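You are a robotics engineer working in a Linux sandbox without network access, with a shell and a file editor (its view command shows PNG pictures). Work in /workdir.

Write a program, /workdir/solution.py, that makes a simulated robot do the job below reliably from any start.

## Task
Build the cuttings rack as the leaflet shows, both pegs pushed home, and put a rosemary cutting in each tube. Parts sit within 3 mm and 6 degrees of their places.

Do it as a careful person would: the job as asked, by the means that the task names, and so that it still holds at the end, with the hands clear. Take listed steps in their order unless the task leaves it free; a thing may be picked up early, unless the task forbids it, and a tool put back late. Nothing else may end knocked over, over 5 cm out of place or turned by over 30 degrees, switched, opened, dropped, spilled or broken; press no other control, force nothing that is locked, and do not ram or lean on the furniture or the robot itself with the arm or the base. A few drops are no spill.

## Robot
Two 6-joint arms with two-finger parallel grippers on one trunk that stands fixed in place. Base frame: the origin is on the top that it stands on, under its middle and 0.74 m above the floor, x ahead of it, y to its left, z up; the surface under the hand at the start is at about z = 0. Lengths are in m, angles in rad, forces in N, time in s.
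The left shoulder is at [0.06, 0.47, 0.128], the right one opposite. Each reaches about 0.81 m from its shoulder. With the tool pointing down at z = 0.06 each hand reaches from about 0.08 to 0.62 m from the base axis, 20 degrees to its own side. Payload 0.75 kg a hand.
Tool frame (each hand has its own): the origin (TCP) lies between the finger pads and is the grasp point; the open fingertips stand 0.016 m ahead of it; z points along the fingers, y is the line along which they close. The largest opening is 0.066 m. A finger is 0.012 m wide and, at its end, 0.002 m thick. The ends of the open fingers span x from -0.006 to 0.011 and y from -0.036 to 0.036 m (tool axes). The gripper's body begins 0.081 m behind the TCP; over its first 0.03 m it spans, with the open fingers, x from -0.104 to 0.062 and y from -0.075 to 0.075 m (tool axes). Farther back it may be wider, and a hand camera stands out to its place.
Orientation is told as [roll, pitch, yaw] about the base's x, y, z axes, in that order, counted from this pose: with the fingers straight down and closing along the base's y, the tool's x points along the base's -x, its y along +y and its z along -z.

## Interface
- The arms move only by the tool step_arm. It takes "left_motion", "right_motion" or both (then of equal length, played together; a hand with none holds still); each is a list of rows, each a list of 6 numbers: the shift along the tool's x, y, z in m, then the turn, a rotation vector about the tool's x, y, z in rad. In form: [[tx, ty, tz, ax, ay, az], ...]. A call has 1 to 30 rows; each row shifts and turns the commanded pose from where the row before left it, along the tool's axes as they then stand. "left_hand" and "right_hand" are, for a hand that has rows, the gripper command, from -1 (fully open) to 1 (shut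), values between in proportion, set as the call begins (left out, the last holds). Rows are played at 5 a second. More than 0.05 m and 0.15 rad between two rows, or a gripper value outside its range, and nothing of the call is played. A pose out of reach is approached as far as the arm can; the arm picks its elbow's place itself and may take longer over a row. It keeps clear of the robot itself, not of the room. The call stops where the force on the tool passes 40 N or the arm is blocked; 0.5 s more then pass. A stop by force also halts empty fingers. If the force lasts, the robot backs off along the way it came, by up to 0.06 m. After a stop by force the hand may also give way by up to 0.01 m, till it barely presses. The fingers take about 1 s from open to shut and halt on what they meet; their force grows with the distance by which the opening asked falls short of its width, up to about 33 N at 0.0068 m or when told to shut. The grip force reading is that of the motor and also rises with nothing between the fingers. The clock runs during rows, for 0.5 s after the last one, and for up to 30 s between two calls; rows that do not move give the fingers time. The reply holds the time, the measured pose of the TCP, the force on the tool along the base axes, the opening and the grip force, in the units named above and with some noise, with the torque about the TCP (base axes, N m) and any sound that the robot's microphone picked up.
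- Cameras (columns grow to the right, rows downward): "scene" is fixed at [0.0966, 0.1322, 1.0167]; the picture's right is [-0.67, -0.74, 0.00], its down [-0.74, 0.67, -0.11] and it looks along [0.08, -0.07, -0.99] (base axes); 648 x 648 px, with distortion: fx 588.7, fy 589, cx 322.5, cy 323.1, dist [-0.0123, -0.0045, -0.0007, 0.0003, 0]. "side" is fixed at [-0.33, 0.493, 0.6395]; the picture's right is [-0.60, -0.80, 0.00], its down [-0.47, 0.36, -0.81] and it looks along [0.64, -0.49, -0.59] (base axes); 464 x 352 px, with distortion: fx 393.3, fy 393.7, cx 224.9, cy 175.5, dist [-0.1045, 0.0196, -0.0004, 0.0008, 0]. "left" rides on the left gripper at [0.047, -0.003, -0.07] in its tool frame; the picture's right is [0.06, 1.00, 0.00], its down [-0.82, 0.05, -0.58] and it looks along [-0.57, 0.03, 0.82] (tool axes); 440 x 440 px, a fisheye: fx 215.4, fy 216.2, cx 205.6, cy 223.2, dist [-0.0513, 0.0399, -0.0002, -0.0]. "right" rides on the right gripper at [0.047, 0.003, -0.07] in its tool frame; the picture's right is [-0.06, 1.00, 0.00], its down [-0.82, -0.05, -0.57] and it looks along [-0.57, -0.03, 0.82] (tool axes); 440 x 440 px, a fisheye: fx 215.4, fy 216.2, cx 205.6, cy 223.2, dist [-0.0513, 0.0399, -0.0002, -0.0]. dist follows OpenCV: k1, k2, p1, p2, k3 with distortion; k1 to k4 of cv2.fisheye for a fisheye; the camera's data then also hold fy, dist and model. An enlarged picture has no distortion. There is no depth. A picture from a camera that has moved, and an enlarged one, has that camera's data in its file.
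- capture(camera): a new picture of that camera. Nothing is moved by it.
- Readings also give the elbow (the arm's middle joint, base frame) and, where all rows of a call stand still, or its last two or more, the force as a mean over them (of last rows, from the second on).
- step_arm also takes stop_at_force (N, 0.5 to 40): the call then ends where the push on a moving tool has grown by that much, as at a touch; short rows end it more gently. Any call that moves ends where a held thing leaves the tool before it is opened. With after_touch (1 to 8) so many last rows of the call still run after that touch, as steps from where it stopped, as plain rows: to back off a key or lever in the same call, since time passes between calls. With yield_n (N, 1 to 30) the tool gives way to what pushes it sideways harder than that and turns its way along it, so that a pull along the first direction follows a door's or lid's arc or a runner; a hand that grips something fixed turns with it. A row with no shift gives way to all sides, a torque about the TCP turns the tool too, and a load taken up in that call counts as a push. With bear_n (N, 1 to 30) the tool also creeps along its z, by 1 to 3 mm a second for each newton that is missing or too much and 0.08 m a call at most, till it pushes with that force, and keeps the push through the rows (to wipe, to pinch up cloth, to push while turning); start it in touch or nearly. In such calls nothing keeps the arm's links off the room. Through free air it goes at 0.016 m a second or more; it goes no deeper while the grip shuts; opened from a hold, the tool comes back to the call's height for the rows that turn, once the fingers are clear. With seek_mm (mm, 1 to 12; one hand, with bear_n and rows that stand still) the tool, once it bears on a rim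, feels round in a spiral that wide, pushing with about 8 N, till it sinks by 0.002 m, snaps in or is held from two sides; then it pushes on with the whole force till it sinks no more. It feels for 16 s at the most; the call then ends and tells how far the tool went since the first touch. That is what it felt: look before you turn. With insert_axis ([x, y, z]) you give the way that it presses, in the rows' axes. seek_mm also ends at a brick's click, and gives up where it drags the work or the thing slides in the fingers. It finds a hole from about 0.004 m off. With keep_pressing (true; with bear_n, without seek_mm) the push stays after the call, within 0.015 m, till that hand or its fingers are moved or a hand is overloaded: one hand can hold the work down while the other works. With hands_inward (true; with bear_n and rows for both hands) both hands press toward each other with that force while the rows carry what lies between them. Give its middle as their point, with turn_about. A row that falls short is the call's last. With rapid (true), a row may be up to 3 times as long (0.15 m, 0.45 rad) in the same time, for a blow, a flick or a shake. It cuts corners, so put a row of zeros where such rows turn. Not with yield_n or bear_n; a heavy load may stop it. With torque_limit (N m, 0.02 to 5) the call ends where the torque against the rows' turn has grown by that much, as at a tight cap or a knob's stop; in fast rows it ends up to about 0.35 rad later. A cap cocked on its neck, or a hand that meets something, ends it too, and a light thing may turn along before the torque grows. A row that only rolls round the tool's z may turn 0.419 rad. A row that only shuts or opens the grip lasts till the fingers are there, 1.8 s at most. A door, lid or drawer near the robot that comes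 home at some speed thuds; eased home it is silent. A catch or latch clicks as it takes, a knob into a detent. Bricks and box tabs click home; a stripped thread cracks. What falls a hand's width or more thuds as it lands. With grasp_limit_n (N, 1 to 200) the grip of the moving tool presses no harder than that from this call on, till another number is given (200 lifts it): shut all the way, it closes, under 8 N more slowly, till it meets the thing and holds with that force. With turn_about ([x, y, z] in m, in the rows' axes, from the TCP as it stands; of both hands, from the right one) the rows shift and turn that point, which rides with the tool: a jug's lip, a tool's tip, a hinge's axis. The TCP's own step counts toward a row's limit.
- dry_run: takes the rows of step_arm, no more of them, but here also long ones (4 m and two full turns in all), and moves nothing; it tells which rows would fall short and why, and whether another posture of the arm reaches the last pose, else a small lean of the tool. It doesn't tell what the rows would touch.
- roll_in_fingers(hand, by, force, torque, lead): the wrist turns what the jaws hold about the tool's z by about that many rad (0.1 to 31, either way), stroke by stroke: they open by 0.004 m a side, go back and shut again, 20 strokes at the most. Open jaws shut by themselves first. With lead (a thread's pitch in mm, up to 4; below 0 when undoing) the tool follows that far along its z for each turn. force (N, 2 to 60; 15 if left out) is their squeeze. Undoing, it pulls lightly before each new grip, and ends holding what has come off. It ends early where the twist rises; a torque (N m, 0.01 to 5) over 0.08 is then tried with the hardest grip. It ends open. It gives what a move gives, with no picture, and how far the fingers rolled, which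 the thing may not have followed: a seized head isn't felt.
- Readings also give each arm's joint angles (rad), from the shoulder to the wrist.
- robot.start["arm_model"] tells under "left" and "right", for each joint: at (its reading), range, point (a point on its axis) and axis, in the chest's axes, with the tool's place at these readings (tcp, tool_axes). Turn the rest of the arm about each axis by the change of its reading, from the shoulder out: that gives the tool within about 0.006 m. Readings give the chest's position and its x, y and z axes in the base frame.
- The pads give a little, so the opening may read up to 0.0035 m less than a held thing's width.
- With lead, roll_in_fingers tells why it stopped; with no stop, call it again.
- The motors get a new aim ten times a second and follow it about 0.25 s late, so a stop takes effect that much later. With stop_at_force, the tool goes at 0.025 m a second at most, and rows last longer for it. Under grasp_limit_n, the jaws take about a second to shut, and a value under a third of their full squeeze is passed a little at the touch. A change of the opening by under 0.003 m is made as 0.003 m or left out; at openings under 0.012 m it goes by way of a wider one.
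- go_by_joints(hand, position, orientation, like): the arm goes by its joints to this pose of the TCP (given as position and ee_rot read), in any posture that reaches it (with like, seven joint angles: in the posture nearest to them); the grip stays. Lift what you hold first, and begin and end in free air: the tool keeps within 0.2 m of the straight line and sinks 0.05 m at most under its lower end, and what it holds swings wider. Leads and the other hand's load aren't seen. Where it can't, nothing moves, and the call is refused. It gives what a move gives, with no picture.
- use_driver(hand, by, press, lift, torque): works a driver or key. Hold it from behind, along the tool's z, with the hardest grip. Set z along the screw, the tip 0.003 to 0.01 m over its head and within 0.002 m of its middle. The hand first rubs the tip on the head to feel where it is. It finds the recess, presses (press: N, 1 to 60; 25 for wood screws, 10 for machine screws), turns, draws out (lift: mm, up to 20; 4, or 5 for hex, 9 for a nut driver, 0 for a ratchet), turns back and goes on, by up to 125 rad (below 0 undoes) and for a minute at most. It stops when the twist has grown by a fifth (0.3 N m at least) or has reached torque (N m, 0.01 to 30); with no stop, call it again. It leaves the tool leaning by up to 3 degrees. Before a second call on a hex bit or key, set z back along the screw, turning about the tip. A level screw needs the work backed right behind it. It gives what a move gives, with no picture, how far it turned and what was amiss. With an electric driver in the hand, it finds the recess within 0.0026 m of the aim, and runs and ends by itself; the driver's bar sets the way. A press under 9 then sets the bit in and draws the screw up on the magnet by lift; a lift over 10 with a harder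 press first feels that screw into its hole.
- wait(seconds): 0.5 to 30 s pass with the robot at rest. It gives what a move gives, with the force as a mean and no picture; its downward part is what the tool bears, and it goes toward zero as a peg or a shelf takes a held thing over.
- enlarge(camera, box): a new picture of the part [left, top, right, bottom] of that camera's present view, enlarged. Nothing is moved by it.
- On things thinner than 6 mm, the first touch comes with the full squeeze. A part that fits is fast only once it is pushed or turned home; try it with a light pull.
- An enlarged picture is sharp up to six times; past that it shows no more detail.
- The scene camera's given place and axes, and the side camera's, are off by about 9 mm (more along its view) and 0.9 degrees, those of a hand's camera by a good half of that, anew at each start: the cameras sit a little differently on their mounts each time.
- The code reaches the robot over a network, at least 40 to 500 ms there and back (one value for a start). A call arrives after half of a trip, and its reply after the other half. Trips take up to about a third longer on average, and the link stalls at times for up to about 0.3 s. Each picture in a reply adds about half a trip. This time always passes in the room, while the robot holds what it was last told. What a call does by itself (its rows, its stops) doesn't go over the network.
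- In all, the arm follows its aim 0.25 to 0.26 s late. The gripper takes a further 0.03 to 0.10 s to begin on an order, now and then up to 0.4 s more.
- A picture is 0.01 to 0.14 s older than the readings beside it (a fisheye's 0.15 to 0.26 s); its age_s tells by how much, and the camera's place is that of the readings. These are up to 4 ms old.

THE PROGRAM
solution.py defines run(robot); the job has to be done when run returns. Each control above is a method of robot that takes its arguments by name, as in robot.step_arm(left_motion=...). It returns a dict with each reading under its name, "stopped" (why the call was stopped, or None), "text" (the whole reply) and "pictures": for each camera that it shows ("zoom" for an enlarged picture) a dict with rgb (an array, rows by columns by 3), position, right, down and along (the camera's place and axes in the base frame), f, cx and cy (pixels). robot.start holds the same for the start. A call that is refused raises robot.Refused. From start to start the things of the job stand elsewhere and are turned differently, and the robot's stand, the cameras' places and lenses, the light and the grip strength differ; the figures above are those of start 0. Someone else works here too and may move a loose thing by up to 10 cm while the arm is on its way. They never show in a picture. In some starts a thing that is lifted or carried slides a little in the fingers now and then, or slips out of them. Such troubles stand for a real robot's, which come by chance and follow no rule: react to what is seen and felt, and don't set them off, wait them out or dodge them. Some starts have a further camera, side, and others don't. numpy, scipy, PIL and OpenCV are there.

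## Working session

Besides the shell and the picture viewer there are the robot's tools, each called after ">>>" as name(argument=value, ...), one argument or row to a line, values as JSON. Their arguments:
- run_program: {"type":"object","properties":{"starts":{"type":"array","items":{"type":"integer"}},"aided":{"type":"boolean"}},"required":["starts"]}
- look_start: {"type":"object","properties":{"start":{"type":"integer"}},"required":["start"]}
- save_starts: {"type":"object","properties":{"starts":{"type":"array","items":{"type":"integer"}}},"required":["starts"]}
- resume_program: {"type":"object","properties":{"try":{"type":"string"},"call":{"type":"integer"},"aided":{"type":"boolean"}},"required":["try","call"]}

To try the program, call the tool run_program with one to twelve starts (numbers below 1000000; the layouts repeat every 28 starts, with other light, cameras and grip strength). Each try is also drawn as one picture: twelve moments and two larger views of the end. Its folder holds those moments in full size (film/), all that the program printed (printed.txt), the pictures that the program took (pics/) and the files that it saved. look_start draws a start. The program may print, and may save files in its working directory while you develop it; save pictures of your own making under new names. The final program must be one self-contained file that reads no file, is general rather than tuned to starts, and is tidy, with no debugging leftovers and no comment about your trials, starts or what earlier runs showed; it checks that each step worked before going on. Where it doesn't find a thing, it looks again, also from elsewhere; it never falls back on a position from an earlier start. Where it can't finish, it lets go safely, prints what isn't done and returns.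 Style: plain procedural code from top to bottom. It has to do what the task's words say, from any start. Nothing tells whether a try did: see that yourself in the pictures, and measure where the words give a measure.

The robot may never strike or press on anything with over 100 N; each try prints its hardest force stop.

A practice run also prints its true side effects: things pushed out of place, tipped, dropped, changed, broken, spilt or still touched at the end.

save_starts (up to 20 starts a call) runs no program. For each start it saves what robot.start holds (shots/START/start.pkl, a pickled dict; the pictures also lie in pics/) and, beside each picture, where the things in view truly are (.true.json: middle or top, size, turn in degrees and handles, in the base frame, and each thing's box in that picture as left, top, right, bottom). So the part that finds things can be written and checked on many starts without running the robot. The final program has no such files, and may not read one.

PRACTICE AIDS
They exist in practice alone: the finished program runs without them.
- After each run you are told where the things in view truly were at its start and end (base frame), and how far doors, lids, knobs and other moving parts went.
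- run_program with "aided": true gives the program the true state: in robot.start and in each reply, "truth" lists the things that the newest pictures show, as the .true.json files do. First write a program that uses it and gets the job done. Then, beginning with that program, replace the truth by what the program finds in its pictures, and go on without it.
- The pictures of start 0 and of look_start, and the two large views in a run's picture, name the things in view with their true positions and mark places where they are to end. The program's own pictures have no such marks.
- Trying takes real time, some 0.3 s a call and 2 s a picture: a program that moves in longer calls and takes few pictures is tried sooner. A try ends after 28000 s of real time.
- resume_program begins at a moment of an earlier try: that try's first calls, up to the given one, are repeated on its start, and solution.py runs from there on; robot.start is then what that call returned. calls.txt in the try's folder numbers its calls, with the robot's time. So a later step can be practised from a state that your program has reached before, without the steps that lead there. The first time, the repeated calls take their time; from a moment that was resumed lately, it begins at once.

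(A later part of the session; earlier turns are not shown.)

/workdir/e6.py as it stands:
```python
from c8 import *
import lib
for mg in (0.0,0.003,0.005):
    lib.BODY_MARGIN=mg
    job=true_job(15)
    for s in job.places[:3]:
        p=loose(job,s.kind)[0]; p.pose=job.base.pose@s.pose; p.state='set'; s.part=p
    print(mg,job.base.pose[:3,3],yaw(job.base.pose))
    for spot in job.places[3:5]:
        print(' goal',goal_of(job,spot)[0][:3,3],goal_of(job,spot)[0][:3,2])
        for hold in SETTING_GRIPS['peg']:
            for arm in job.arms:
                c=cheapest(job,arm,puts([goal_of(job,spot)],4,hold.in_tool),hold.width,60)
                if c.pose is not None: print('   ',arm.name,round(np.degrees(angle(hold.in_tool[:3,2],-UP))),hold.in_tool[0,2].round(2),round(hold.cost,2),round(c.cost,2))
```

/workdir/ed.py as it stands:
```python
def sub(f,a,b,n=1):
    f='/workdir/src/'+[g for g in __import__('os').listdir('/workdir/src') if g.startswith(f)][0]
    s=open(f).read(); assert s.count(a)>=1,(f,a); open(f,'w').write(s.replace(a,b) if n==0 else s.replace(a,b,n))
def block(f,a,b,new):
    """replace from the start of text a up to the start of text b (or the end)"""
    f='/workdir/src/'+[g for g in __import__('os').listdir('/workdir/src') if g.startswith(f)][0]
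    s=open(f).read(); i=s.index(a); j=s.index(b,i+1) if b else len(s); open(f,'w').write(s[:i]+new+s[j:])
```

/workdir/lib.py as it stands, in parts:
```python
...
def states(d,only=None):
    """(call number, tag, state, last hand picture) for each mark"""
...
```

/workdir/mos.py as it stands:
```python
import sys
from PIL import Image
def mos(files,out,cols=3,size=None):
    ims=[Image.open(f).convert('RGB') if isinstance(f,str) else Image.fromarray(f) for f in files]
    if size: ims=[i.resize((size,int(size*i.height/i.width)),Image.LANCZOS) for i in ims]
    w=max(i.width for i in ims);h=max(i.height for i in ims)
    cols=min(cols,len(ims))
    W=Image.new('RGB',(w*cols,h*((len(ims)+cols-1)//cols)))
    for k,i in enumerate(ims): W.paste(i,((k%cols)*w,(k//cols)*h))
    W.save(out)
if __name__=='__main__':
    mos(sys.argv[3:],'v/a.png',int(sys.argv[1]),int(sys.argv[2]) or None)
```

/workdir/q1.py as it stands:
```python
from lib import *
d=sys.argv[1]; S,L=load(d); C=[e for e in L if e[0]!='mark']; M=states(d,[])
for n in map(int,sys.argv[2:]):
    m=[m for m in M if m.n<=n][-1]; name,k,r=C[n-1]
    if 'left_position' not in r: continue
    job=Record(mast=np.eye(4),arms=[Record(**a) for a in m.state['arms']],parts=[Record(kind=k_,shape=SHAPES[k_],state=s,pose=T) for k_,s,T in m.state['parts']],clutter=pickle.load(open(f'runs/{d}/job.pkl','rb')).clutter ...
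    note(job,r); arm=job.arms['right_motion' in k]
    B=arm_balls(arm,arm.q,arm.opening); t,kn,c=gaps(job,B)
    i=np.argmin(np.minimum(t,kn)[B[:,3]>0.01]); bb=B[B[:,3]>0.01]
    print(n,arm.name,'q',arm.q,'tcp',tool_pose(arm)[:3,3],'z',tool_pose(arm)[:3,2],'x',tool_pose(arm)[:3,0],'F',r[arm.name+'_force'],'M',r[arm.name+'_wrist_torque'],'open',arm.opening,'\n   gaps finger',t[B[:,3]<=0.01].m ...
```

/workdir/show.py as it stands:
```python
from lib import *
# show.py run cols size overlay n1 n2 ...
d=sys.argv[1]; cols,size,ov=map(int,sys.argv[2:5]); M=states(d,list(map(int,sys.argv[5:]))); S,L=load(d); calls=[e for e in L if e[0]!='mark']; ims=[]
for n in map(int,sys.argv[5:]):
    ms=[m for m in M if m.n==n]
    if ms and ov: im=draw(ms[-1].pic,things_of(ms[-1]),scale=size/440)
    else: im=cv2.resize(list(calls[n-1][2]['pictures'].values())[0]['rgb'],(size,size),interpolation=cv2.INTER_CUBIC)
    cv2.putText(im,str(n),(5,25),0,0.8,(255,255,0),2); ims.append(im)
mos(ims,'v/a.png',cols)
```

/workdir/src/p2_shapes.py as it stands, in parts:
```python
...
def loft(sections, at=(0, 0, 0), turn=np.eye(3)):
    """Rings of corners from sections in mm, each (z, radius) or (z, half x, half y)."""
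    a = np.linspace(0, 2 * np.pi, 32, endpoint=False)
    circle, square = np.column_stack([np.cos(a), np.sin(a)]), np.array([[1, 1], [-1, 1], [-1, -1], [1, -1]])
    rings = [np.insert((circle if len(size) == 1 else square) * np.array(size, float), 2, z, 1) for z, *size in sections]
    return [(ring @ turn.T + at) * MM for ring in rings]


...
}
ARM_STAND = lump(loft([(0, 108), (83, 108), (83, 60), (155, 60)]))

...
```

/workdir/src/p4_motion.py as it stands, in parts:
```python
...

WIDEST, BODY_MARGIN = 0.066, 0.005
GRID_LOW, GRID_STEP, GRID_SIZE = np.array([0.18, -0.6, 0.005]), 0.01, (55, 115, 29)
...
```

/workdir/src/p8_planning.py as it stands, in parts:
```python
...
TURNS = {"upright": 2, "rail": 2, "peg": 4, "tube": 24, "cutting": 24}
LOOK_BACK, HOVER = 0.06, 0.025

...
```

```bash
cd /workdir; python - <<'E'
from ed import *
sub('p2','loft([(0, 108), (83, 108), (83, 60), (155, 60)])','loft([(0, 112), (87, 112), (87, 60), (157, 60)])')
sub('p4','0.066, 0.005','0.066, 0.003')
sub('p8','LOOK_BACK, HOVER = 0.06, 0.025','LOOK_BACK, HOVER = 0.06, 0.02')
E
python e6.py | tail -7; sed -n '/^3[3-9][0-9] /,/^46[0-9] /p' runs/021_start39/debug.txt | cut -c1-170 | head -120
```

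```text
    left 45 -0.71 1.27 0.17
    left 45 0.71 1.47 0.28
 goal [ 0.107 -0.037  0.105] [-0.961  0.276  0.   ]
    right 120 -0.87 0.56 2.3
    left 105 0.97 0.34 3.32
    right 105 0.97 0.34 3.1
    right 120 0.87 0.76 2.33
330 t656 bring 35.00 T [0.65 1.04 0.02] [0.02 1.22] [1.29 0.15 1.2 ]
331 t657 bring 25.00 T [0.61 1.08 0.32] [0.32 1.24] [ 1.5  -0.22  2.6 ]
332 t659 bring 19.00 T [ 0.46  1.21 -0.18] [-0.18  1.3 ] [0.93 1.08 2.7 ]
333 t659 grip tube [0.54, 0.55] [ 0.29 -0.03 -0.06] [ 0.1   0.19 -0.03]
334 t661 bring 13.00 T [0.13 0.97 0.61] [0.61 0.98] [0.44 0.81 2.2 ]
335 t663 bring 9.00 T [ 0.06  1.06 -0.29] [-0.29  1.06] [ 1.29 -1.31  3.  ]
336 t663 grip tube [0.51, 0.48] [0.04 0.04 0.01] [-0.02  0.05  0.01]
337 t665 bring 3.00 T [ 0.19  1.25 -0.21] [-0.21  1.27] [0.16 0.58 1.8 ]
338 t667 bring -2.00 T [2.56 1.28 2.8 ] [2.8  2.87] [ 1.88  1.12 11.8 ]
339 t667 grip tube [0.5, 0.48] [-0.23  0.01 -0.02] [ 0.13  0.86 -0.04]
340 t670 bring -5.00 T [1.28 1.   5.65] [5.65 1.62] [6.54 0.31 4.  ]
341 t670 grip tube [0.53, 0.52] [ 0.05 -0.03 -0.02] [ 0.06  0.12 -0.02]
346 t677 rack 0.60 393 [ 0.27 -0.32  0.36 -0.01  0.05 -0.05]
346 t677 seat tube [0.48, 0.32, 0.23, 0.2] [ 0.26  0.48 -0.34] [0.07 0.01 0.  ]
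346 t677 plan tube left 0.00 0.00 None
349 t682 look tube 0.44 [1.45 0.09 0.07] [ 0.13 -0.37 -0.  ]
352 t687 look tube 0.46 [ 0.42 -0.5   0.21] [-0.25 -0.17 -0.  ]
355 t693 arrive [ 0.22  0.34 -0.02]
356 t694 closed 24.50
358 t697 grip tube [0.47, 0.49, 0.22, 0.21, 0.15, 0.32, 0.24, 0.49, 0.46, 0.48, 0.44, 0.24, 0.21, 0.12, 0.13] [-0.72  0.32 -1.08] [-0.06  0.07  0.  ]
360 t702 grip tube [0.51, 0.58, 0.19, 0.19, 0.24, 0.21, 0.22, 0.59, 0.59, 0.6, 0.54, 0.18, 0.17, 0.25, 0.21] [ 0.62 -0.24 -0.97] [-0.06 -0.31  0.  ]
360 t702 rack 0.53 419 [-0.52  0.29 -0.2  -0.01  0.01 -0.19]
360 t702 taker 0.59 170 [ 0.22 -0.09 -0.09 -0.02  0.01  0.06]
361 t706 bring 104.00 F [2.8  1.71 1.  ] [1.   3.28] [4.33 0.96 3.2 ]
362 t706 grip tube [0.63, 0.63] [-0.01 -0.02 -0.05] [-0.05 -0.01 -0.  ]
362 t706 rack 0.52 429 [ 0.31 -0.37  0.14 -0.02  0.01  0.09]
362 t706 taker 0.57 175 [ 0.2  -0.13 -0.14 -0.03  0.01  0.02]
363 t709 bring 99.00 F [ 0.47 -0.89  0.68] [0.68 1.01] [5.62 0.38 1.9 ]
364 t711 bring 95.00 F [ 0.72  0.67 -0.33] [-0.33  0.98] [ 8.52 -0.02  2.89]
365 t712 bring 89.00 T [-0.08  0.55 -0.93] [-0.93  0.55] [8.6  0.27 1.59]
366 t714 bring 85.00 T [ 0.2   0.13 -0.41] [-0.41  0.24] [4.93 0.16 2.1 ]
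367 t714 grip tube [0.68, 0.67] [-0.01 -0.03 -0.09] [-0.15 -0.24 -0.  ]
368 t717 bring 74.00 T [ 0.39  0.09 -0.67] [-0.67  0.4 ] [1.65 0.68 2.3 ]
369 t719 bring 55.00 T [-0.56  0.32 -0.65] [-0.65  0.64] [0.43 0.4  1.7 ]
370 t721 bring 35.00 T [-0.64  0.18 -1.27] [-1.27  0.67] [2.68 0.28 3.3 ]
371 t723 bring 25.00 T [ 0.03  0.17 -0.26] [-0.26  0.18] [0.74 0.41 2.1 ]
372 t724 bring 19.00 T [-0.82  0.01  0.23] [0.23 0.82] [ 0.19 -0.06  2.3 ]
373 t724 grip tube [0.59, 0.59] [-0.06 -0.01  0.1 ] [ 0.13 -0.2   0.  ]
374 t727 bring 13.00 T [-0.8  -0.28 -1.31] [-1.31  0.85] [1.69 0.46 2.6 ]
375 t728 bring 9.00 T [ 2.46 -0.3   1.68] [1.68 2.47] [ 5.01 -0.7  10.6 ]
376 t728 grip tube [0.59, 0.6] [-0.33  0.08 -0.16] [-0.07  1.43 -0.  ]
377 t731 bring 3.00 T [ 3.42 -0.39  7.44] [7.44 3.44] [ 5.86 -0.62  6.9 ]
378 t733 bring -2.00 T [ 4.14 -0.05  7.64] [7.64 4.14] [ 1.5   1.23 11.  ]
379 t733 grip tube [0.36, 0.37] [-3.79  1.24 -1.95] [-0.36  1.24 -0.  ]
380 t735 bring -5.00 T [ 6.02  0.88 12.54] [12.54  6.08] [ 7.71  1.14 10.3 ]
381 t735 grip tube [0.43, 0.46] [-0.93  0.18  0.01] [-0.17  0.6  -0.01]
386 t743 rack 0.56 528 [ 0.1   0.04  0.27 -0.01  0.03  0.17]
386 t743 seat tube [0.49, 0.53, 0.48, 0.22] [2.46 0.17 8.07] [0.17 0.48 0.  ]
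389 t747 rack 0.63 809 [-0.27  0.26 -0.38  0.    0.01 -0.06]
389 t747 seat tube [0.3, 0.46, 0.45, 0.45] [ 1.67 -1.83 10.24] [ 0.01  0.74 -0.  ]
392 t755 rack 0.70 715 [ 0.02 -0.14  0.   -0.03  0.02  0.1 ]
392 t755 seat tube [0.45, 0.44, 0.42, 0.2] [ 1.61 -3.5   2.57] [0.3 0.9 0. ]
392 t755 setback a tube does not sit in its place
398 t763 findrack [0.79, 0.19, 0.18, 0.73, 0.73, 0.21, 0.19] [ 0.61 -0.08 -0.1 ]
398 t763 survey cutting holder 0.85 [0.04 0.02 0.  ]
398 t763 survey tube holder 0.86 [-0.02  0.    0.03]
398 t763 survey leaflet 0.84 [-0.15  0.09  0.45]
398 t763 survey tank 0.77 [ 0.02  0.03 -0.12]
398 t763 survey tube 0.67 [-0.03 -0.01  0.03]
398 t763 survey tube 0.62 [0.65 1.22 0.16]
398 t763 survey cutting 0.76 [-0.    0.    0.04]
398 t763 survey cutting 0.72 [ 0.   -0.01 -0.01]
398 t763 survey cutting 0.71 [ 0.02 -0.01 -0.02]
398 t763 survey cutting 0.66 [-0.03 -0.22 -0.02]
401 t776 rack 0.63 545 [-0.53  0.29 -0.4  -0.01 -0.   -0.11]
401 t776 seat peg [0.61, 0.59, 0.56] [ 1.18 -0.8  -0.03] [ 0.26  0.41 -0.06]
401 t776 seat peg [0.0, -0.04, -0.04] [0. 0. 0.] [0. 0. 0.]
401 t776 seat tube [0.53, 0.46, 0.32, 0.45] [0.68 0.33 0.31] [0.06 0.05 0.  ]
401 t776 seat tube [0.31, 0.27, 0.35, 0.28] [-0.17  0.74 13.69] [-0.08  0.12 -0.  ]
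404 t782 rack 0.62 372 [-0.09 -0.04  0.07 -0.01  0.    0.02]
404 t782 seat peg [0.54, 0.48, 0.25] [-0.6  -0.96  0.75] [ 0.37 -0.32  0.08]
404 t782 seat tube [0.46, 0.37, 0.3, 0.2] [1.07 0.18 0.03] [-0.08 -0.03 -0.  ]
404 t782 plan tube left 0.00 0.00 None
407 t789 look tube 0.52 [2.36 0.53 0.09] [ 0.12 -0.77  0.  ]
410 t793 look tube 0.48 [-0.11 -0.45  0.32] [-0.14 -0.04 -0.  ]
413 t799 arrive [-0.09 -0.54 -0.01]
414 t801 closed 23.90
416 t804 grip tube [0.54, 0.55, 0.24, 0.21, 0.18, 0.18, 0.25, 0.44, 0.55, 0.54, 0.48, 0.16, 0.12, 0.08, 0.18] [-0.12  0.24 -0.72] [ 0.04 -0.23 -0.  ]
418 t811 grip tube [0.66, 0.66] [ 0.12 -0.21 -0.56] [ 0.45  1.47 -0.  ]
418 t811 rack 0.58 450 [-0.46  0.34 -0.04 -0.   -0.02 -0.01]
418 t811 taker 0.61 171 [ 0.01  0.08 -0.06 -0.01 -0.    0.05]
419 t814 bring 104.00 F [ 3.6   0.69 11.53] [11.53  3.66] [ 6.63  1.69 14.5 ]
420 t814 grip tube [0.55, 0.71] [-1.53 -0.06 -8.51] [-0.83  4.93  0.05]
420 t814 rack 0.51 385 [ 0.11  1.81  0.22 -0.02 -0.01  0.01]
420 t814 taker 0.56 164 [-0.01 -0.01 -0.06 -0.01 -0.    0.02]
421 t818 bring 99.00 F [3.35 1.53 9.46] [9.46 3.69] [ 6.03  1.   16.  ]
421 t818 setback the tube has met something short of its place
428 t830 findrack [0.79, 0.18, 0.19, 0.15, 0.18, 0.36, 0.19] [ 0.74 -2.08  0.24]
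428 t830 survey cutting holder 0.86 [ 0.05  0.02 -0.01]
428 t830 survey tube holder 0.86 [-0.03 -0.02  0.06]
428 t830 survey leaflet 0.84 [-0.14  0.08  0.45]
428 t830 survey tank 0.76 [ 0.02  0.03 -0.13]
428 t830 survey tube 0.67 [-2.41  2.2  -0.14]
428 t830 survey cutting 0.75 [-0.03  0.02  0.04]
428 t830 survey cutting 0.72 [ 0.03 -0.02 -0.  ]
428 t830 survey cutting 0.72 [ 0.01 -0.01 -0.02]
428 t830 survey cutting 0.64 [-0.03 -0.19 -0.03]
431 t843 rack 0.71 329 [-0.11  0.32 -0.19 -0.   -0.01  0.13]
431 t843 seat peg [0.72, 0.69, 0.34] [ 0.36 -0.55  0.71] [0.5  0.57 0.07]
431 t843 seat peg [0.0, -0.04, -0.04] [0. 0. 0.] [0. 0. 0.]
431 t843 seat tube [0.0, -0.04, -0.04, -0.04] [0. 0. 0.] [0. 0. 0.]
431 t843 seat tube [0.0, -0.04, -0.04, -0.04] [0. 0. 0.] [0. 0. 0.]
434 t850 rack 0.75 589 [ 0.55 -0.35 -0.11 -0.01 -0.03 -0.24]
434 t850 seat peg [0.68, 0.63, 0.37] [-0.12 -0.42  0.7 ] [0.39 0.15 0.22]
434 t850 seat tube [0.63, 0.57, 0.39, 0.35] [-0.25  0.09  0.47] [-0.1  -0.09  0.  ]
434 t850 seat tube [0.61, 0.55, 0.43, 0.41] [-0.05 -0.13  0.09] [-0.13  0.01  0.  ]
434 t850 setback the tube cannot be set in from this grip
440 t859 findrack [0.79, 0.2, 0.17, 0.17, 0.21, 0.18, 0.19] [-0.39  0.07  0.47]
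440 t859 survey cutting holder 0.85 [ 0.05  0.02 -0.01]
440 t859 survey tube holder 0.87 [-0.03 -0.02  0.06]
440 t859 survey leaflet 0.84 [-0.15  0.08  0.45]
440 t859 survey tank 0.76 [ 0.03  0.04 -0.13]
440 t859 survey tube 0.67 [-2.4   2.2  -0.14]
440 t859 survey cutting 0.75 [-0.    0.    0.04]
440 t859 survey cutting 0.72 [-0.   -0.01 -0.01]
440 t859 survey cutting 0.72 [ 0.04 -0.02 -0.02]
440 t859 survey cutting 0.64 [ 0.02 -0.13 -0.03]
443 t872 rack 0.63 773 [-0.57 -0.44  0.36 -0.04 -0.    0.05]
443 t872 seat peg [0.7, 0.67, 0.63] [ 0.19 -0.7   0.49] [0.48 0.57 0.08]
443 t872 seat peg [0.71, 0.49, 0.25] [-0.02 -0.04  0.15] [ 0.11 -0.13  0.  ]
```

```bash
cd /workdir; python show.py 021_start39 3 600 1 373 376 379 386 389 420; python q1.py 021_start39 372 374 375 377 378 380 419 421; python - <<'E'
from lib import *
M=states('021_start39',[])
for m in M:
    if m.n in(346,376,379,386,389,392,404,416,420) and m.tag[0] in('grip','rack'):
        print(m.n,[(np.array(t['centre'])*1000).round(1).tolist()+[t.get('tilt')] for t in m.truth if t['name'] in('clear tube',)],[(np.array(t['centre'])*1000).round(1).tolist() for t in m.truth if t['name'] in('slate base','oak rail')])
E
```

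```text
372 left q [ 1.254  0.308  1.456 -0.051  1.405 -0.099] tcp [0.209 0.067 0.141] z [-0.011  0.007 -1.   ] x [-0.276  0.961  0.009] F [0.0, -0.2, 2.3] M [0.1, 0.08, 0.01] open 0.0245 
   gaps finger 0.1248 0.023 body 0.2024 0.03 clutter 0.2266 0 [0.151 0.041 0.23  0.014] None
374 left q [ 1.258  0.316  1.469 -0.057  1.388 -0.097] tcp [0.208 0.067 0.134] z [-0.007  0.013 -1.   ] x [-0.273  0.962  0.014] F [0.9, -1.5, 2.6] M [0.06, 0.08, -0.02] open 0.0245 
   gaps finger 0.1174 0.0173 body 0.1952 0.03 clutter 0.2234 0 [0.15  0.041 0.223 0.014] None
375 left q [ 1.259  0.316  1.472 -0.058  1.374 -0.095] tcp [0.209 0.065 0.133] z [-0.003  0.003 -1.   ] x [-0.274  0.962  0.003] F [0.7, -5.0, 10.6] M [0.13, 0.06, 0.0] open 0.0245 
   gaps finger 0.1165 0.0164 body 0.1937 0.03 clutter 0.2249 0 [0.15  0.039 0.222 0.014] None
377 left q [ 1.256  0.291  1.51  -0.051  1.325 -0.099] tcp [0.209 0.065 0.132] z [ 0.003 -0.032 -0.999] x [-0.274  0.961 -0.032] F [1.0, -5.8, 6.9] M [0.18, 0.03, 0.03] open 0.0245 
   gaps finger 0.1159 0.0157 body 0.1916 0.03 clutter 0.2245 0 [0.15  0.043 0.222 0.014] None
378 left q [ 1.256  0.295  1.521 -0.052  1.309 -0.099] tcp [0.209 0.065 0.127] z [ 0.004 -0.034 -0.999] x [-0.274  0.961 -0.034] F [1.6, -1.1, 11.0] M [0.06, 0.11, 0.03] open 0.0245 
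   gaps finger 0.1111 0.0109 body 0.1867 0.03 clutter 0.2229 0 [0.15  0.043 0.217 0.014] None
380 left q [ 1.252  0.266  1.566 -0.044  1.263 -0.105] tcp [0.208 0.068 0.127] z [ 0.007 -0.065 -0.998] x [-0.274  0.96  -0.065] F [3.2, -7.1, 10.3] M [0.13, -0.02, -0.02] open 0.0245 
   gaps finger 0.1105 0.0104 body 0.1848 0.03 clutter 0.2205 0 [0.149 0.049 0.217 0.014] None
419 left q [ 1.266  0.245  1.224 -0.063  1.635 -0.348] tcp [0.206 0.067 0.238] z [ 0.02  -0.05  -0.999] x [-0.02   0.999 -0.05 ] F [1.8, -6.6, 14.5] M [0.18, 0.15, 0.04] open 0.0239 
   gaps finger 0.2215 0.03 body 0.2905 0.03 clutter 0.2862 0 [0.142 0.062 0.326 0.014] None
421 left q [ 1.241  0.176  1.376 -0.02   1.475 -0.376] tcp [0.207 0.07  0.223] z [ 0.007 -0.136 -0.991] x [-0.016  0.991 -0.136] F [1.1, -6.0, 16.0] M [0.1, 0.01, 0.01] open 0.0239 
   gaps finger 0.2059 0.03 body 0.2765 0.03 clutter 0.2742 0 [0.144 0.073 0.312 0.014] None
346 [[226.0, 275.0, 67.0, 0], [202.0, 9.0, 71.0, 0], [346.0, 275.0, 67.0, 0], [203.0, -43.0, 71.0, 0]] [[201.0, 36.0, 12.0], [202.0, 35.0, 92.0]]
376 [[226.0, 275.0, 67.0, 0], [202.0, 9.0, 71.0, 0], [201.0, 61.0, 81.0, 2], [203.0, -43.0, 71.0, 0]] [[201.0, 36.0, 12.0], [202.0, 35.0, 92.0]]
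379 [[226.0, 275.0, 67.0, 0], [202.0, 9.0, 71.0, 0], [201.0, 60.0, 81.0, 2], [203.0, -43.0, 71.0, 0]] [[201.0, 36.0, 12.0], [202.0, 35.0, 92.0]]
386 [[226.0, 275.0, 67.0, 0], [202.0, 9.0, 71.0, 0], [201.0, 61.0, 81.0, 2], [203.0, -43.0, 71.0, 0]] [[201.0, 36.0, 12.0], [202.0, 35.0, 92.0]]
389 [[226.0, 275.0, 67.0, 0], [202.0, 9.0, 71.0, 0], [201.0, 61.0, 81.0, 2], [203.0, -43.0, 71.0, 0]] [[201.0, 36.0, 12.0], [202.0, 35.0, 92.0]]
392 [[226.0, 275.0, 67.0, 0], [202.0, 9.0, 71.0, 0], [201.0, 61.0, 81.0, 2], [203.0, -43.0, 71.0, 0]] [[201.0, 36.0, 12.0], [202.0, 35.0, 92.0]]
404 [[226.0, 275.0, 67.0, 0], [202.0, 9.0, 71.0, 0], [201.0, 61.0, 81.0, 2], [203.0, -43.0, 71.0, 0]] [[201.0, 36.0, 12.0], [202.0, 35.0, 92.0]]
416 [[225.0, 274.0, 142.0, 0], [202.0, 9.0, 71.0, 0], [201.0, 61.0, 81.0, 2], [203.0, -43.0, 71.0, 0]] [[201.0, 36.0, 12.0], [202.0, 35.0, 92.0]]
420 [[201.0, 63.0, 194.0, 4], [202.0, 11.0, 71.0, 1], [202.0, 64.0, 70.0, 2], [203.0, -42.0, 71.0, 1]] [[201.0, 36.0, 12.0], [202.0, 38.0, 92.0]]
420 [[201.0, 63.0, 194.0, 4], [202.0, 11.0, 71.0, 1], [202.0, 64.0, 70.0, 2], [203.0, -42.0, 71.0, 1]] [[201.0, 36.0, 12.0], [202.0, 38.0, 92.0]]
```

View /workdir/v/a.png

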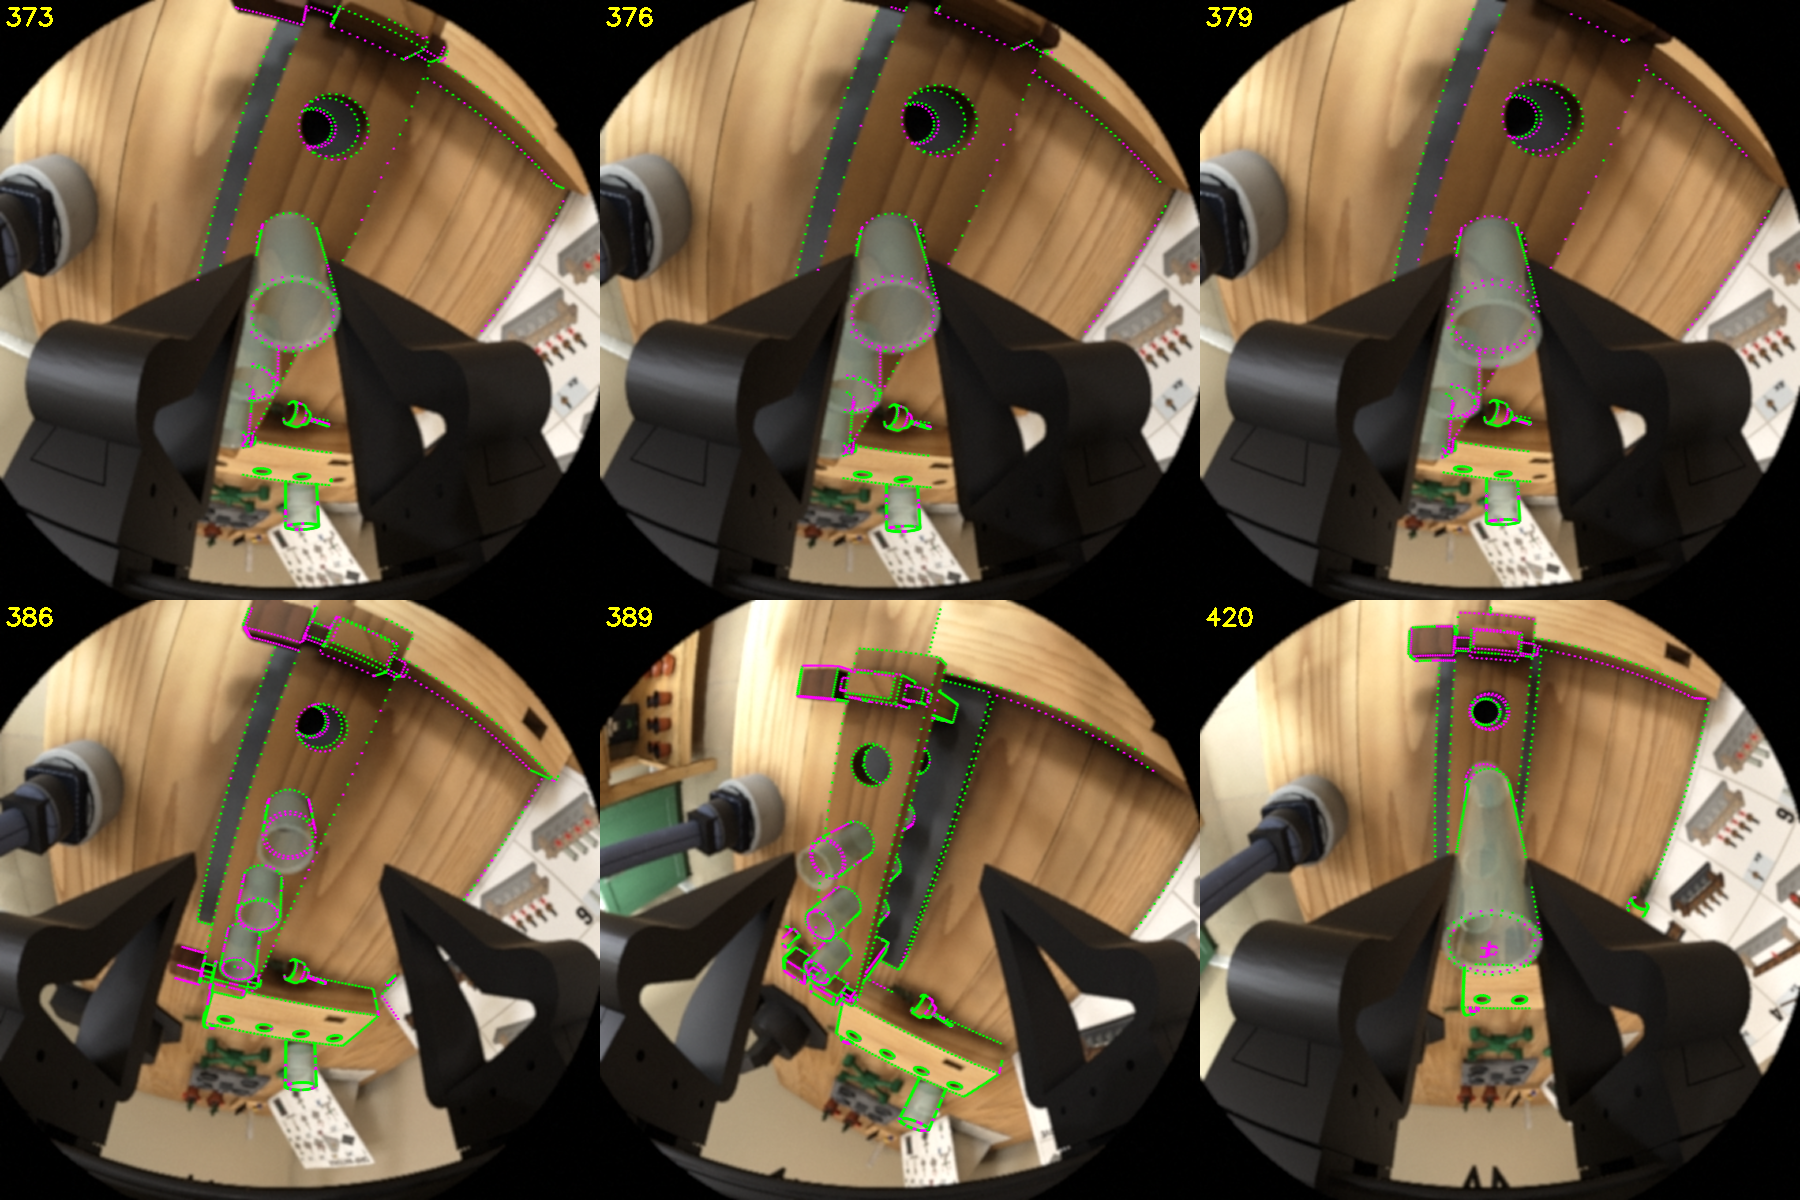

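```bash
cd /workdir; python - <<'E'
import glob,re,collections,numpy as np
D=collections.defaultdict(list)
for f in glob.glob('runs/021*/debug.txt')+glob.glob('runs/019*/debug.txt'):
    kind=None
    for l in open(f):
        w=l.split()
        if len(w)<4: continue
        if w[2]=='grip': kind=w[3]
        if w[2]=='bring' and w[4]=='T':
            a=re.findall(r'\[([^\]]*)\]',l); D[kind,float(w[3])].append(float(a[1].split()[0]))
for k in sorted(D):
    if k[1]<14: print(k,len(D[k]),np.sort(D[k])[-6:].round(1),np.median(D[k]).round(1))
E
grep -n -B8 setback runs/021_start29/debug.txt | grep -v survey | cut -c1-190; grep -B4 setback runs/021_start36/debug.txt | cut -c1-190
```

```text
('cutting', -5.0) 4 [5.2 5.5 5.6 7.3] 5.5
('cutting', -2.0) 33 [2.6 2.6 2.9 2.9 3.1 4.9] 1.9
('cutting', 3.0) 69 [2.2 2.4 2.6 3.  3.3 4.9] 0.0
('cutting', 7.0) 39 [ 2.5  2.6  2.7 15.2 25.8 26.7] 0.3
('peg', -5.0) 4 [2.2 3.7 4.4 5.9] 4.1
('peg', -2.0) 22 [1.9 1.9 2.  2.1 2.8 3. ] 1.6
('peg', 3.0) 22 [1.2 1.3 1.7 1.9 2.5 2.8] 0.5
('peg', 6.0) 22 [1.  1.  1.1 1.2 1.3 1.4] 0.8
('peg', 10.0) 22 [1.2 1.2 1.4 1.4 1.5 2. ] 0.6
('rail', -5.0) 1 [7.1] 7.1
('rail', -2.0) 11 [2.2 2.4 2.4 2.6 2.9 3.4] 2.2
('rail', 3.0) 11 [0.8 1.  1.2 1.2 1.5 1.5] 0.8
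('rail', 7.0) 11 [1.  1.1 1.3 1.5 1.5 2. ] 1.0
('rail', 13.0) 24 [3.7 3.9 4.  4.2 4.3 4.4] 2.1
('tube', -5.0) 31 [ 6.4  6.6  6.6 12.5 14.1 17.1] 5.8
('tube', -2.0) 47 [ 3.5  3.7  3.9  7.6 10.1 12. ] 2.8
('tube', 3.0) 47 [2.2 7.4 7.5 8.2 8.5 8.6] 0.3
('tube', 9.0) 55 [2.8 2.8 2.9 3.2 3.4 3.4] 0.5
('tube', 13.0) 55 [1.3 1.4 1.5 1.9 2.1 2.2] 0.2
('upright', -5.0) 1 [5.9] 5.9
('upright', -2.0) 23 [1.8 2.  2.  2.1 2.5 2.8] 1.5
('upright', 3.0) 23 [0.5 0.5 0.7 1.1 1.4 1.6] 0.2
('upright', 9.0) 24 [1.1 1.3 1.4 1.5 1.6 5.1] 0.5
('upright', 13.0) 24 [0.8 0.9 1.  1.1 1.2 1.2] 0.3
490-569 t972 grip cutting [0.68, 0.69] [ 0.1   0.03 -0.15] [-0.01 -0.12 -0.05]
491-574 t978 rack 0.69 388 [ 0.15  0.29  0.12  0.   -0.05  0.07]
492-574 t978 seat cutting [0.65, 0.51, 0.28] [ 0.31 -0.1  -0.37] [-0.03  0.2  -0.  ]
493-574 t978 plan cutting right 4.99 90.00 ('right', np.float64(2.2640481877971017))
494-577 t990 look cutting 0.70 [-0.3   0.37 -0.1 ] [ 0.1  -0.03 -1.14]
495-580 t995 look cutting 0.70 [0.04 0.11 0.08] [-0.32  0.09 -0.05]
496-583 t1000 arrive [-1.23  0.26 -0.41]
497-584 t1002 closed 0.00
498:585 t1004 setback the fingers did not close on the cutting
--
509-596 t1027 seat tube [0.67, 0.56, 0.42, 0.32] [0.14 0.38 0.01] [-0.04  0.13  0.  ]
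510-596 t1027 seat tube [0.69, 0.59, 0.46, 0.36] [-0.6   0.45 -0.19] [ 0.03  0.18 -0.  ]
511-596 t1027 seat cutting [0.77, 0.58, 0.41] [ 0.14 -0.23 -0.03] [ 0.04  0.   -0.  ]
512-596 t1027 seat cutting [0.0, -0.04, -0.04] [0. 0. 0.] [0. 0. 0.]
513-599 t1032 rack 0.69 691 [ 0.01 -0.17  0.22  0.01 -0.04  0.22]
514-599 t1032 seat cutting [0.58, 0.5, 0.43] [ 0.43  0.4  -0.04] [ 0.02  0.05 -0.  ]
515-599 t1032 plan cutting right 5.46 90.00 ('right', np.float64(3.240624129096613))
516-603 t1049 look cutting 0.63 [15.   -2.55  0.22] [-0.36  0.1   1.53]
517:603 t1049 setback the cutting has moved
--
529-612 t1069 seat tube [0.54, 0.43, 0.28, 0.24] [ 0.14 -0.11 -0.04] [0.1  0.03 0.  ]
530-612 t1069 seat cutting [0.64, 0.55, 0.3] [ 0.25 -0.04 -0.12] [ 0.07 -0.09  0.  ]
531-612 t1069 seat cutting [0.69, 0.42, 0.38] [0.04 0.29 0.13] [ 0.03  0.02 -0.  ]
532-612 t1069 plan cutting None 30.00 None ('right', np.float64(2.99038170406554))
533-616 t1086 look cutting 0.74 [ 0.49  0.61 -0.25] [ 0.34 -0.09 -0.61]
534-619 t1090 look cutting 0.76 [ 0.09 -0.11 -0.14] [ 0.08 -0.02  0.18]
535-622 t1095 arrive [ 0.41  0.68 -0.16]
536-623 t1101 closed 19.80
537:624 t1103 setback the fingers did not close on the cutting
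--
554-638 t1138 seat cutting [0.65, 0.48, 0.48] [ 0.48 -0.05 -0.16] [-0.06  0.05 -0.  ]
555-638 t1138 seat cutting [0.6, 0.48, 0.46] [ 0.31  0.5  -0.05] [-0.01 -0.01  0.  ]
556-638 t1138 plan cutting None 30.00 None ('right', np.float64(2.56616325978708))
557-642 t1158 look cutting 0.72 [ 0.67  2.6  -0.19] [ 0.05 -0.01  1.49]
558-645 t1162 look cutting 0.73 [ 0.1  -0.26 -0.11] [-0.14  0.03  0.26]
559-648 t1168 arrive [-0.48  0.38  0.15]
560-649 t1169 closed 13.50
561-651 t1171 grip cutting [0.78, 0.78] [ 0.04 -0.17  0.39] [ 0.44  0.01 -0.2 ]
562:652 t1180 setback the right arm was stopped: stopped in row 29 (right hand): the held thing left the tool; the commanded pose is now the measured one
--
606-691 t1256 bring 3.00 T [ 0.34 -2.07 -0.6 ] [-0.6   2.16] [-2.32 -3.45  1.  ]
607-692 t1257 bring -2.00 T [-0.28 -0.69  2.55] [2.55 0.78] [-0.29 -2.61  3.7 ]
608-693 t1257 grip cutting [0.73, 0.71] [ 0.1  -0.04 -0.16] [ 0.04 -0.28  0.08]
609-694 t1259 bring -5.00 T [-0.02  0.16  5.55] [5.55 0.19] [ 0.7  -0.64  6.2 ]
610-695 t1259 grip cutting [0.75, 0.76] [ 0.12 -0.   -0.05] [ 0.06 -0.59  0.12]
611-700 t1266 rack 0.77 487 [ 0.59 -1.04 -0.38  0.01 -0.06  0.08]
612-700 t1266 seat cutting [0.7, 0.53, 0.32] [ 0.84  0.25 -0.03] [ 0.06  0.06 -0.  ]
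613-700 t1266 plan cutting None 30.00 None None
614:700 t1266 setback no cutting can be gripped where it is
638 t1170 closed 14.00
640 t1172 grip cutting [0.23, 0.44, 0.38, 0.4, 0.4, 0.38, 0.39, 0.39, 0.4, 0.38, 0.4, 0.4, 0.39, 0.39, 0.4] [-2.35  0.07  8.69] [-0.37  0.27  0.51]
642 t1182 grip cutting [0.53, 0.54] [-0.31 -0.02  0.54] [-0.49 -0.03  0.8 ]
650 t1194 look cutting 0.69 [  6.04 -18.03  -1.26] [-0.24  0.22  4.62]
650 t1194 setback the cutting has moved
```

```bash
cd /workdir; python - <<'E'
import glob,re,collections,numpy as np
for f in sorted(glob.glob('runs/021*/debug.txt')+glob.glob('runs/019*/debug.txt')):
    kind=None; Ls=open(f).read().split('\n')
    for i,l in enumerate(Ls):
        w=l.split()
        if len(w)<4: continue
        if w[2]=='grip': kind=w[3]
        if w[2]=='bring' and w[4]=='T' and kind=='tube' and w[3]=='3.00':
            a=re.findall(r'\[([^\]]*)\]',l)
            if float(a[1].split()[0])>4 and '021_start39' not in f: print(f); print('\n'.join(x[:150] for x in Ls[i-5:i+7]))
E
python show.py 021_start29 3 600 1 580 603 619 645 651 616
```

```text
runs/019_start8/debug.txt
431 t714 bring 19.00 T [ 0.23 -0.03 -0.11] [-0.11  0.23] [0.16 0.26 2.3 ]
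432 t714 grip tube [0.64, 0.64] 120 [ 0.48 -0.01 -0.26] [-0.12 -1.23 -0.01]
433 t716 bring 13.00 T [-0.46 -0.34 -0.61] [-0.61  0.57] [-6.49  0.68 -3.  ]
434 t718 bring 9.00 T [-0.02 -0.39  2.59] [2.59 0.39] [ 0.99  0.09 10.3 ]
435 t718 grip tube [0.67, 0.65] 115 [ 0.14 -0.04 -0.19] [-0.12 -0.53 -0.  ]
436 t719 bring 3.00 T [ 5.16 -0.05  7.54] [7.54 5.16] [ 3.21  0.27 11.5 ]
437 t721 bring -2.00 T [0.12 0.28 0.97] [0.97 0.31] [-0.04 -1.03  8.2 ]
438 t721 grip tube [0.66, 0.62] 103 [-0.23  0.07 -1.59] [ 0.22 -0.5   0.01]
443 t727 rack 0.71 545 [ 0.26 -0.34  0.38 -0.03  0.03 -0.08]
443 t727 seat tube [0.7, 0.52, 0.36, 0.23] [-0.46 -0.15  0.18] [ 0.03 -0.12  0.  ]
443 t727 plan tube left 0.05 0.00 None
446 t732 look tube 0.55 [0.76 1.05 0.07] [-0.13 -0.33 -0.  ]
runs/019_start8/debug.txt
491 t794 bring 19.00 T [-0.34 -0.34 -1.55] [-1.55  0.48] [ 1.82 -0.28  0.8 ]
492 t794 grip tube [0.66, 0.64] 87 [ 0.03  0.03 -0.04] [-0.05  0.1   0.  ]
493 t796 bring 13.00 T [-0.1  -0.22 -0.41] [-0.41  0.25] [ 1.32 -0.91  2.3 ]
494 t797 bring 9.00 T [ 2.74 -0.18  2.27] [2.27 2.75] [ 2.78 -0.63 12.4 ]
495 t797 grip tube [0.68, 0.66] 89 [-0.3  -0.03  0.02] [0.   1.17 0.  ]
496 t799 bring 3.00 T [4.4  0.16 8.16] [8.16 4.4 ] [ 5.15 -0.19  8.9 ]
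497 t801 bring -2.00 T [ 3.41 -0.53  2.02] [2.02 3.45] [ 1.25 -0.06 11.4 ]
498 t801 grip tube [0.61, 0.59] 73 [-1.02 -0.02 -0.34] [-0.29  3.12  0.03]
503 t808 rack 0.70 362 [ 0.37 -0.33  0.49 -0.01  0.01  0.15]
503 t808 seat tube [0.6, 0.39, 0.26, 0.25] [ 0.37 -0.4  -0.27] [ 0.11 -0.32  0.  ]
503 t808 plan cutting right 1.09 60.00 None
508 t824 look cutting 0.75 [-0.15  0.33  0.3 ] [-0.08 -0.34  0.39]
runs/021_start33/debug.txt
463 t804 bring 19.00 T [-1.37  0.13 -1.33] [-1.33  1.38] [2.54 0.56 3.3 ]
464 t804 grip tube [0.69, 0.68] [ 0.03  0.05 -0.03] [-0.01 -0.21  0.  ]
465 t806 bring 13.00 T [-0.49  0.63 -0.3 ] [-0.3  0.8] [1.53 1.45 3.2 ]
466 t807 bring 9.00 T [3.29 0.06 2.34] [2.34 3.29] [ 5.93  0.06 14.7 ]
467 t807 grip tube [0.73, 0.73] [-0.23 -0.06 -0.19] [-0.16  1.47  0.  ]
468 t810 bring 3.00 T [ 3.79 -0.32  8.56] [8.56 3.8 ] [ 7.32 -0.53  9.5 ]
469 t811 bring -2.00 T [ 8.15 -1.22 12.04] [12.04  8.24] [ 4.75 -0.86 17.8 ]
470 t811 grip tube [0.48, 0.49] [-1.47  0.27 -1.73] [-1.52  0.58  0.06]
471 t813 bring -5.00 T [ 7.8   0.84 17.1 ] [17.1   7.85] [ 7.56  0.34 14.3 ]
472 t813 grip tube [0.57, 0.56] [ 0.88 -0.33 -0.87] [-0.18  1.25  0.01]
477 t820 rack 0.68 305 [ 0.33 -0.1   0.47  0.01  0.02 -0.36]
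477 t820 seat tube [0.63, 0.53, 0.33, 0.31] [-0.41  0.38  0.23] [-0.07  0.06 -0.  ]
runs/021_start36/debug.txt
435 t795 bring 19.00 T [-0.99  0.27 -0.97] [-0.97  1.03] [ 0.98 -0.11  2.7 ]
436 t795 grip tube [0.61, 0.62] [-0.08  0.01  0.07] [-0.02 -0.61 -0.  ]
437 t797 bring 13.00 T [-0.34 -0.17 -0.35] [-0.35  0.38] [ 0.95 -0.56  2.4 ]
438 t798 bring 9.00 T [ 1.62 -0.36  2.59] [2.59 1.66] [ 1.57 -0.7   9.8 ]
439 t798 grip tube [0.63, 0.62] [-0.04 -0.04 -0.06] [-0.07  0.7  -0.  ]
440 t800 bring 3.00 T [ 2.19 -0.71  8.47] [8.47 2.3 ] [ 6.54 -0.71  7.4 ]
441 t802 bring -2.00 T [ 5.41 -0.96 10.09] [10.09  5.49] [ 1.93  0.13 12.7 ]
442 t802 grip tube [0.56, 0.56] [-1.15  0.06 -2.48] [-0.29  2.95  0.01]
443 t805 bring -5.00 T [ 6.82 -1.05 14.11] [14.11  6.9 ] [ 7.66 -1.38 11.9 ]
444 t805 grip tube [0.55, 0.56] [-0.66 -0.05 -1.44] [-0.32  3.13  0.03]
449 t812 rack 0.56 486 [-0.07 -0.05  1.04 -0.    0.03  0.16]
449 t812 seat tube [0.48, 0.41, 0.3, 0.26] [ 0.07  0.11 -0.23] [ 0.14 -0.03  0.  ]
```

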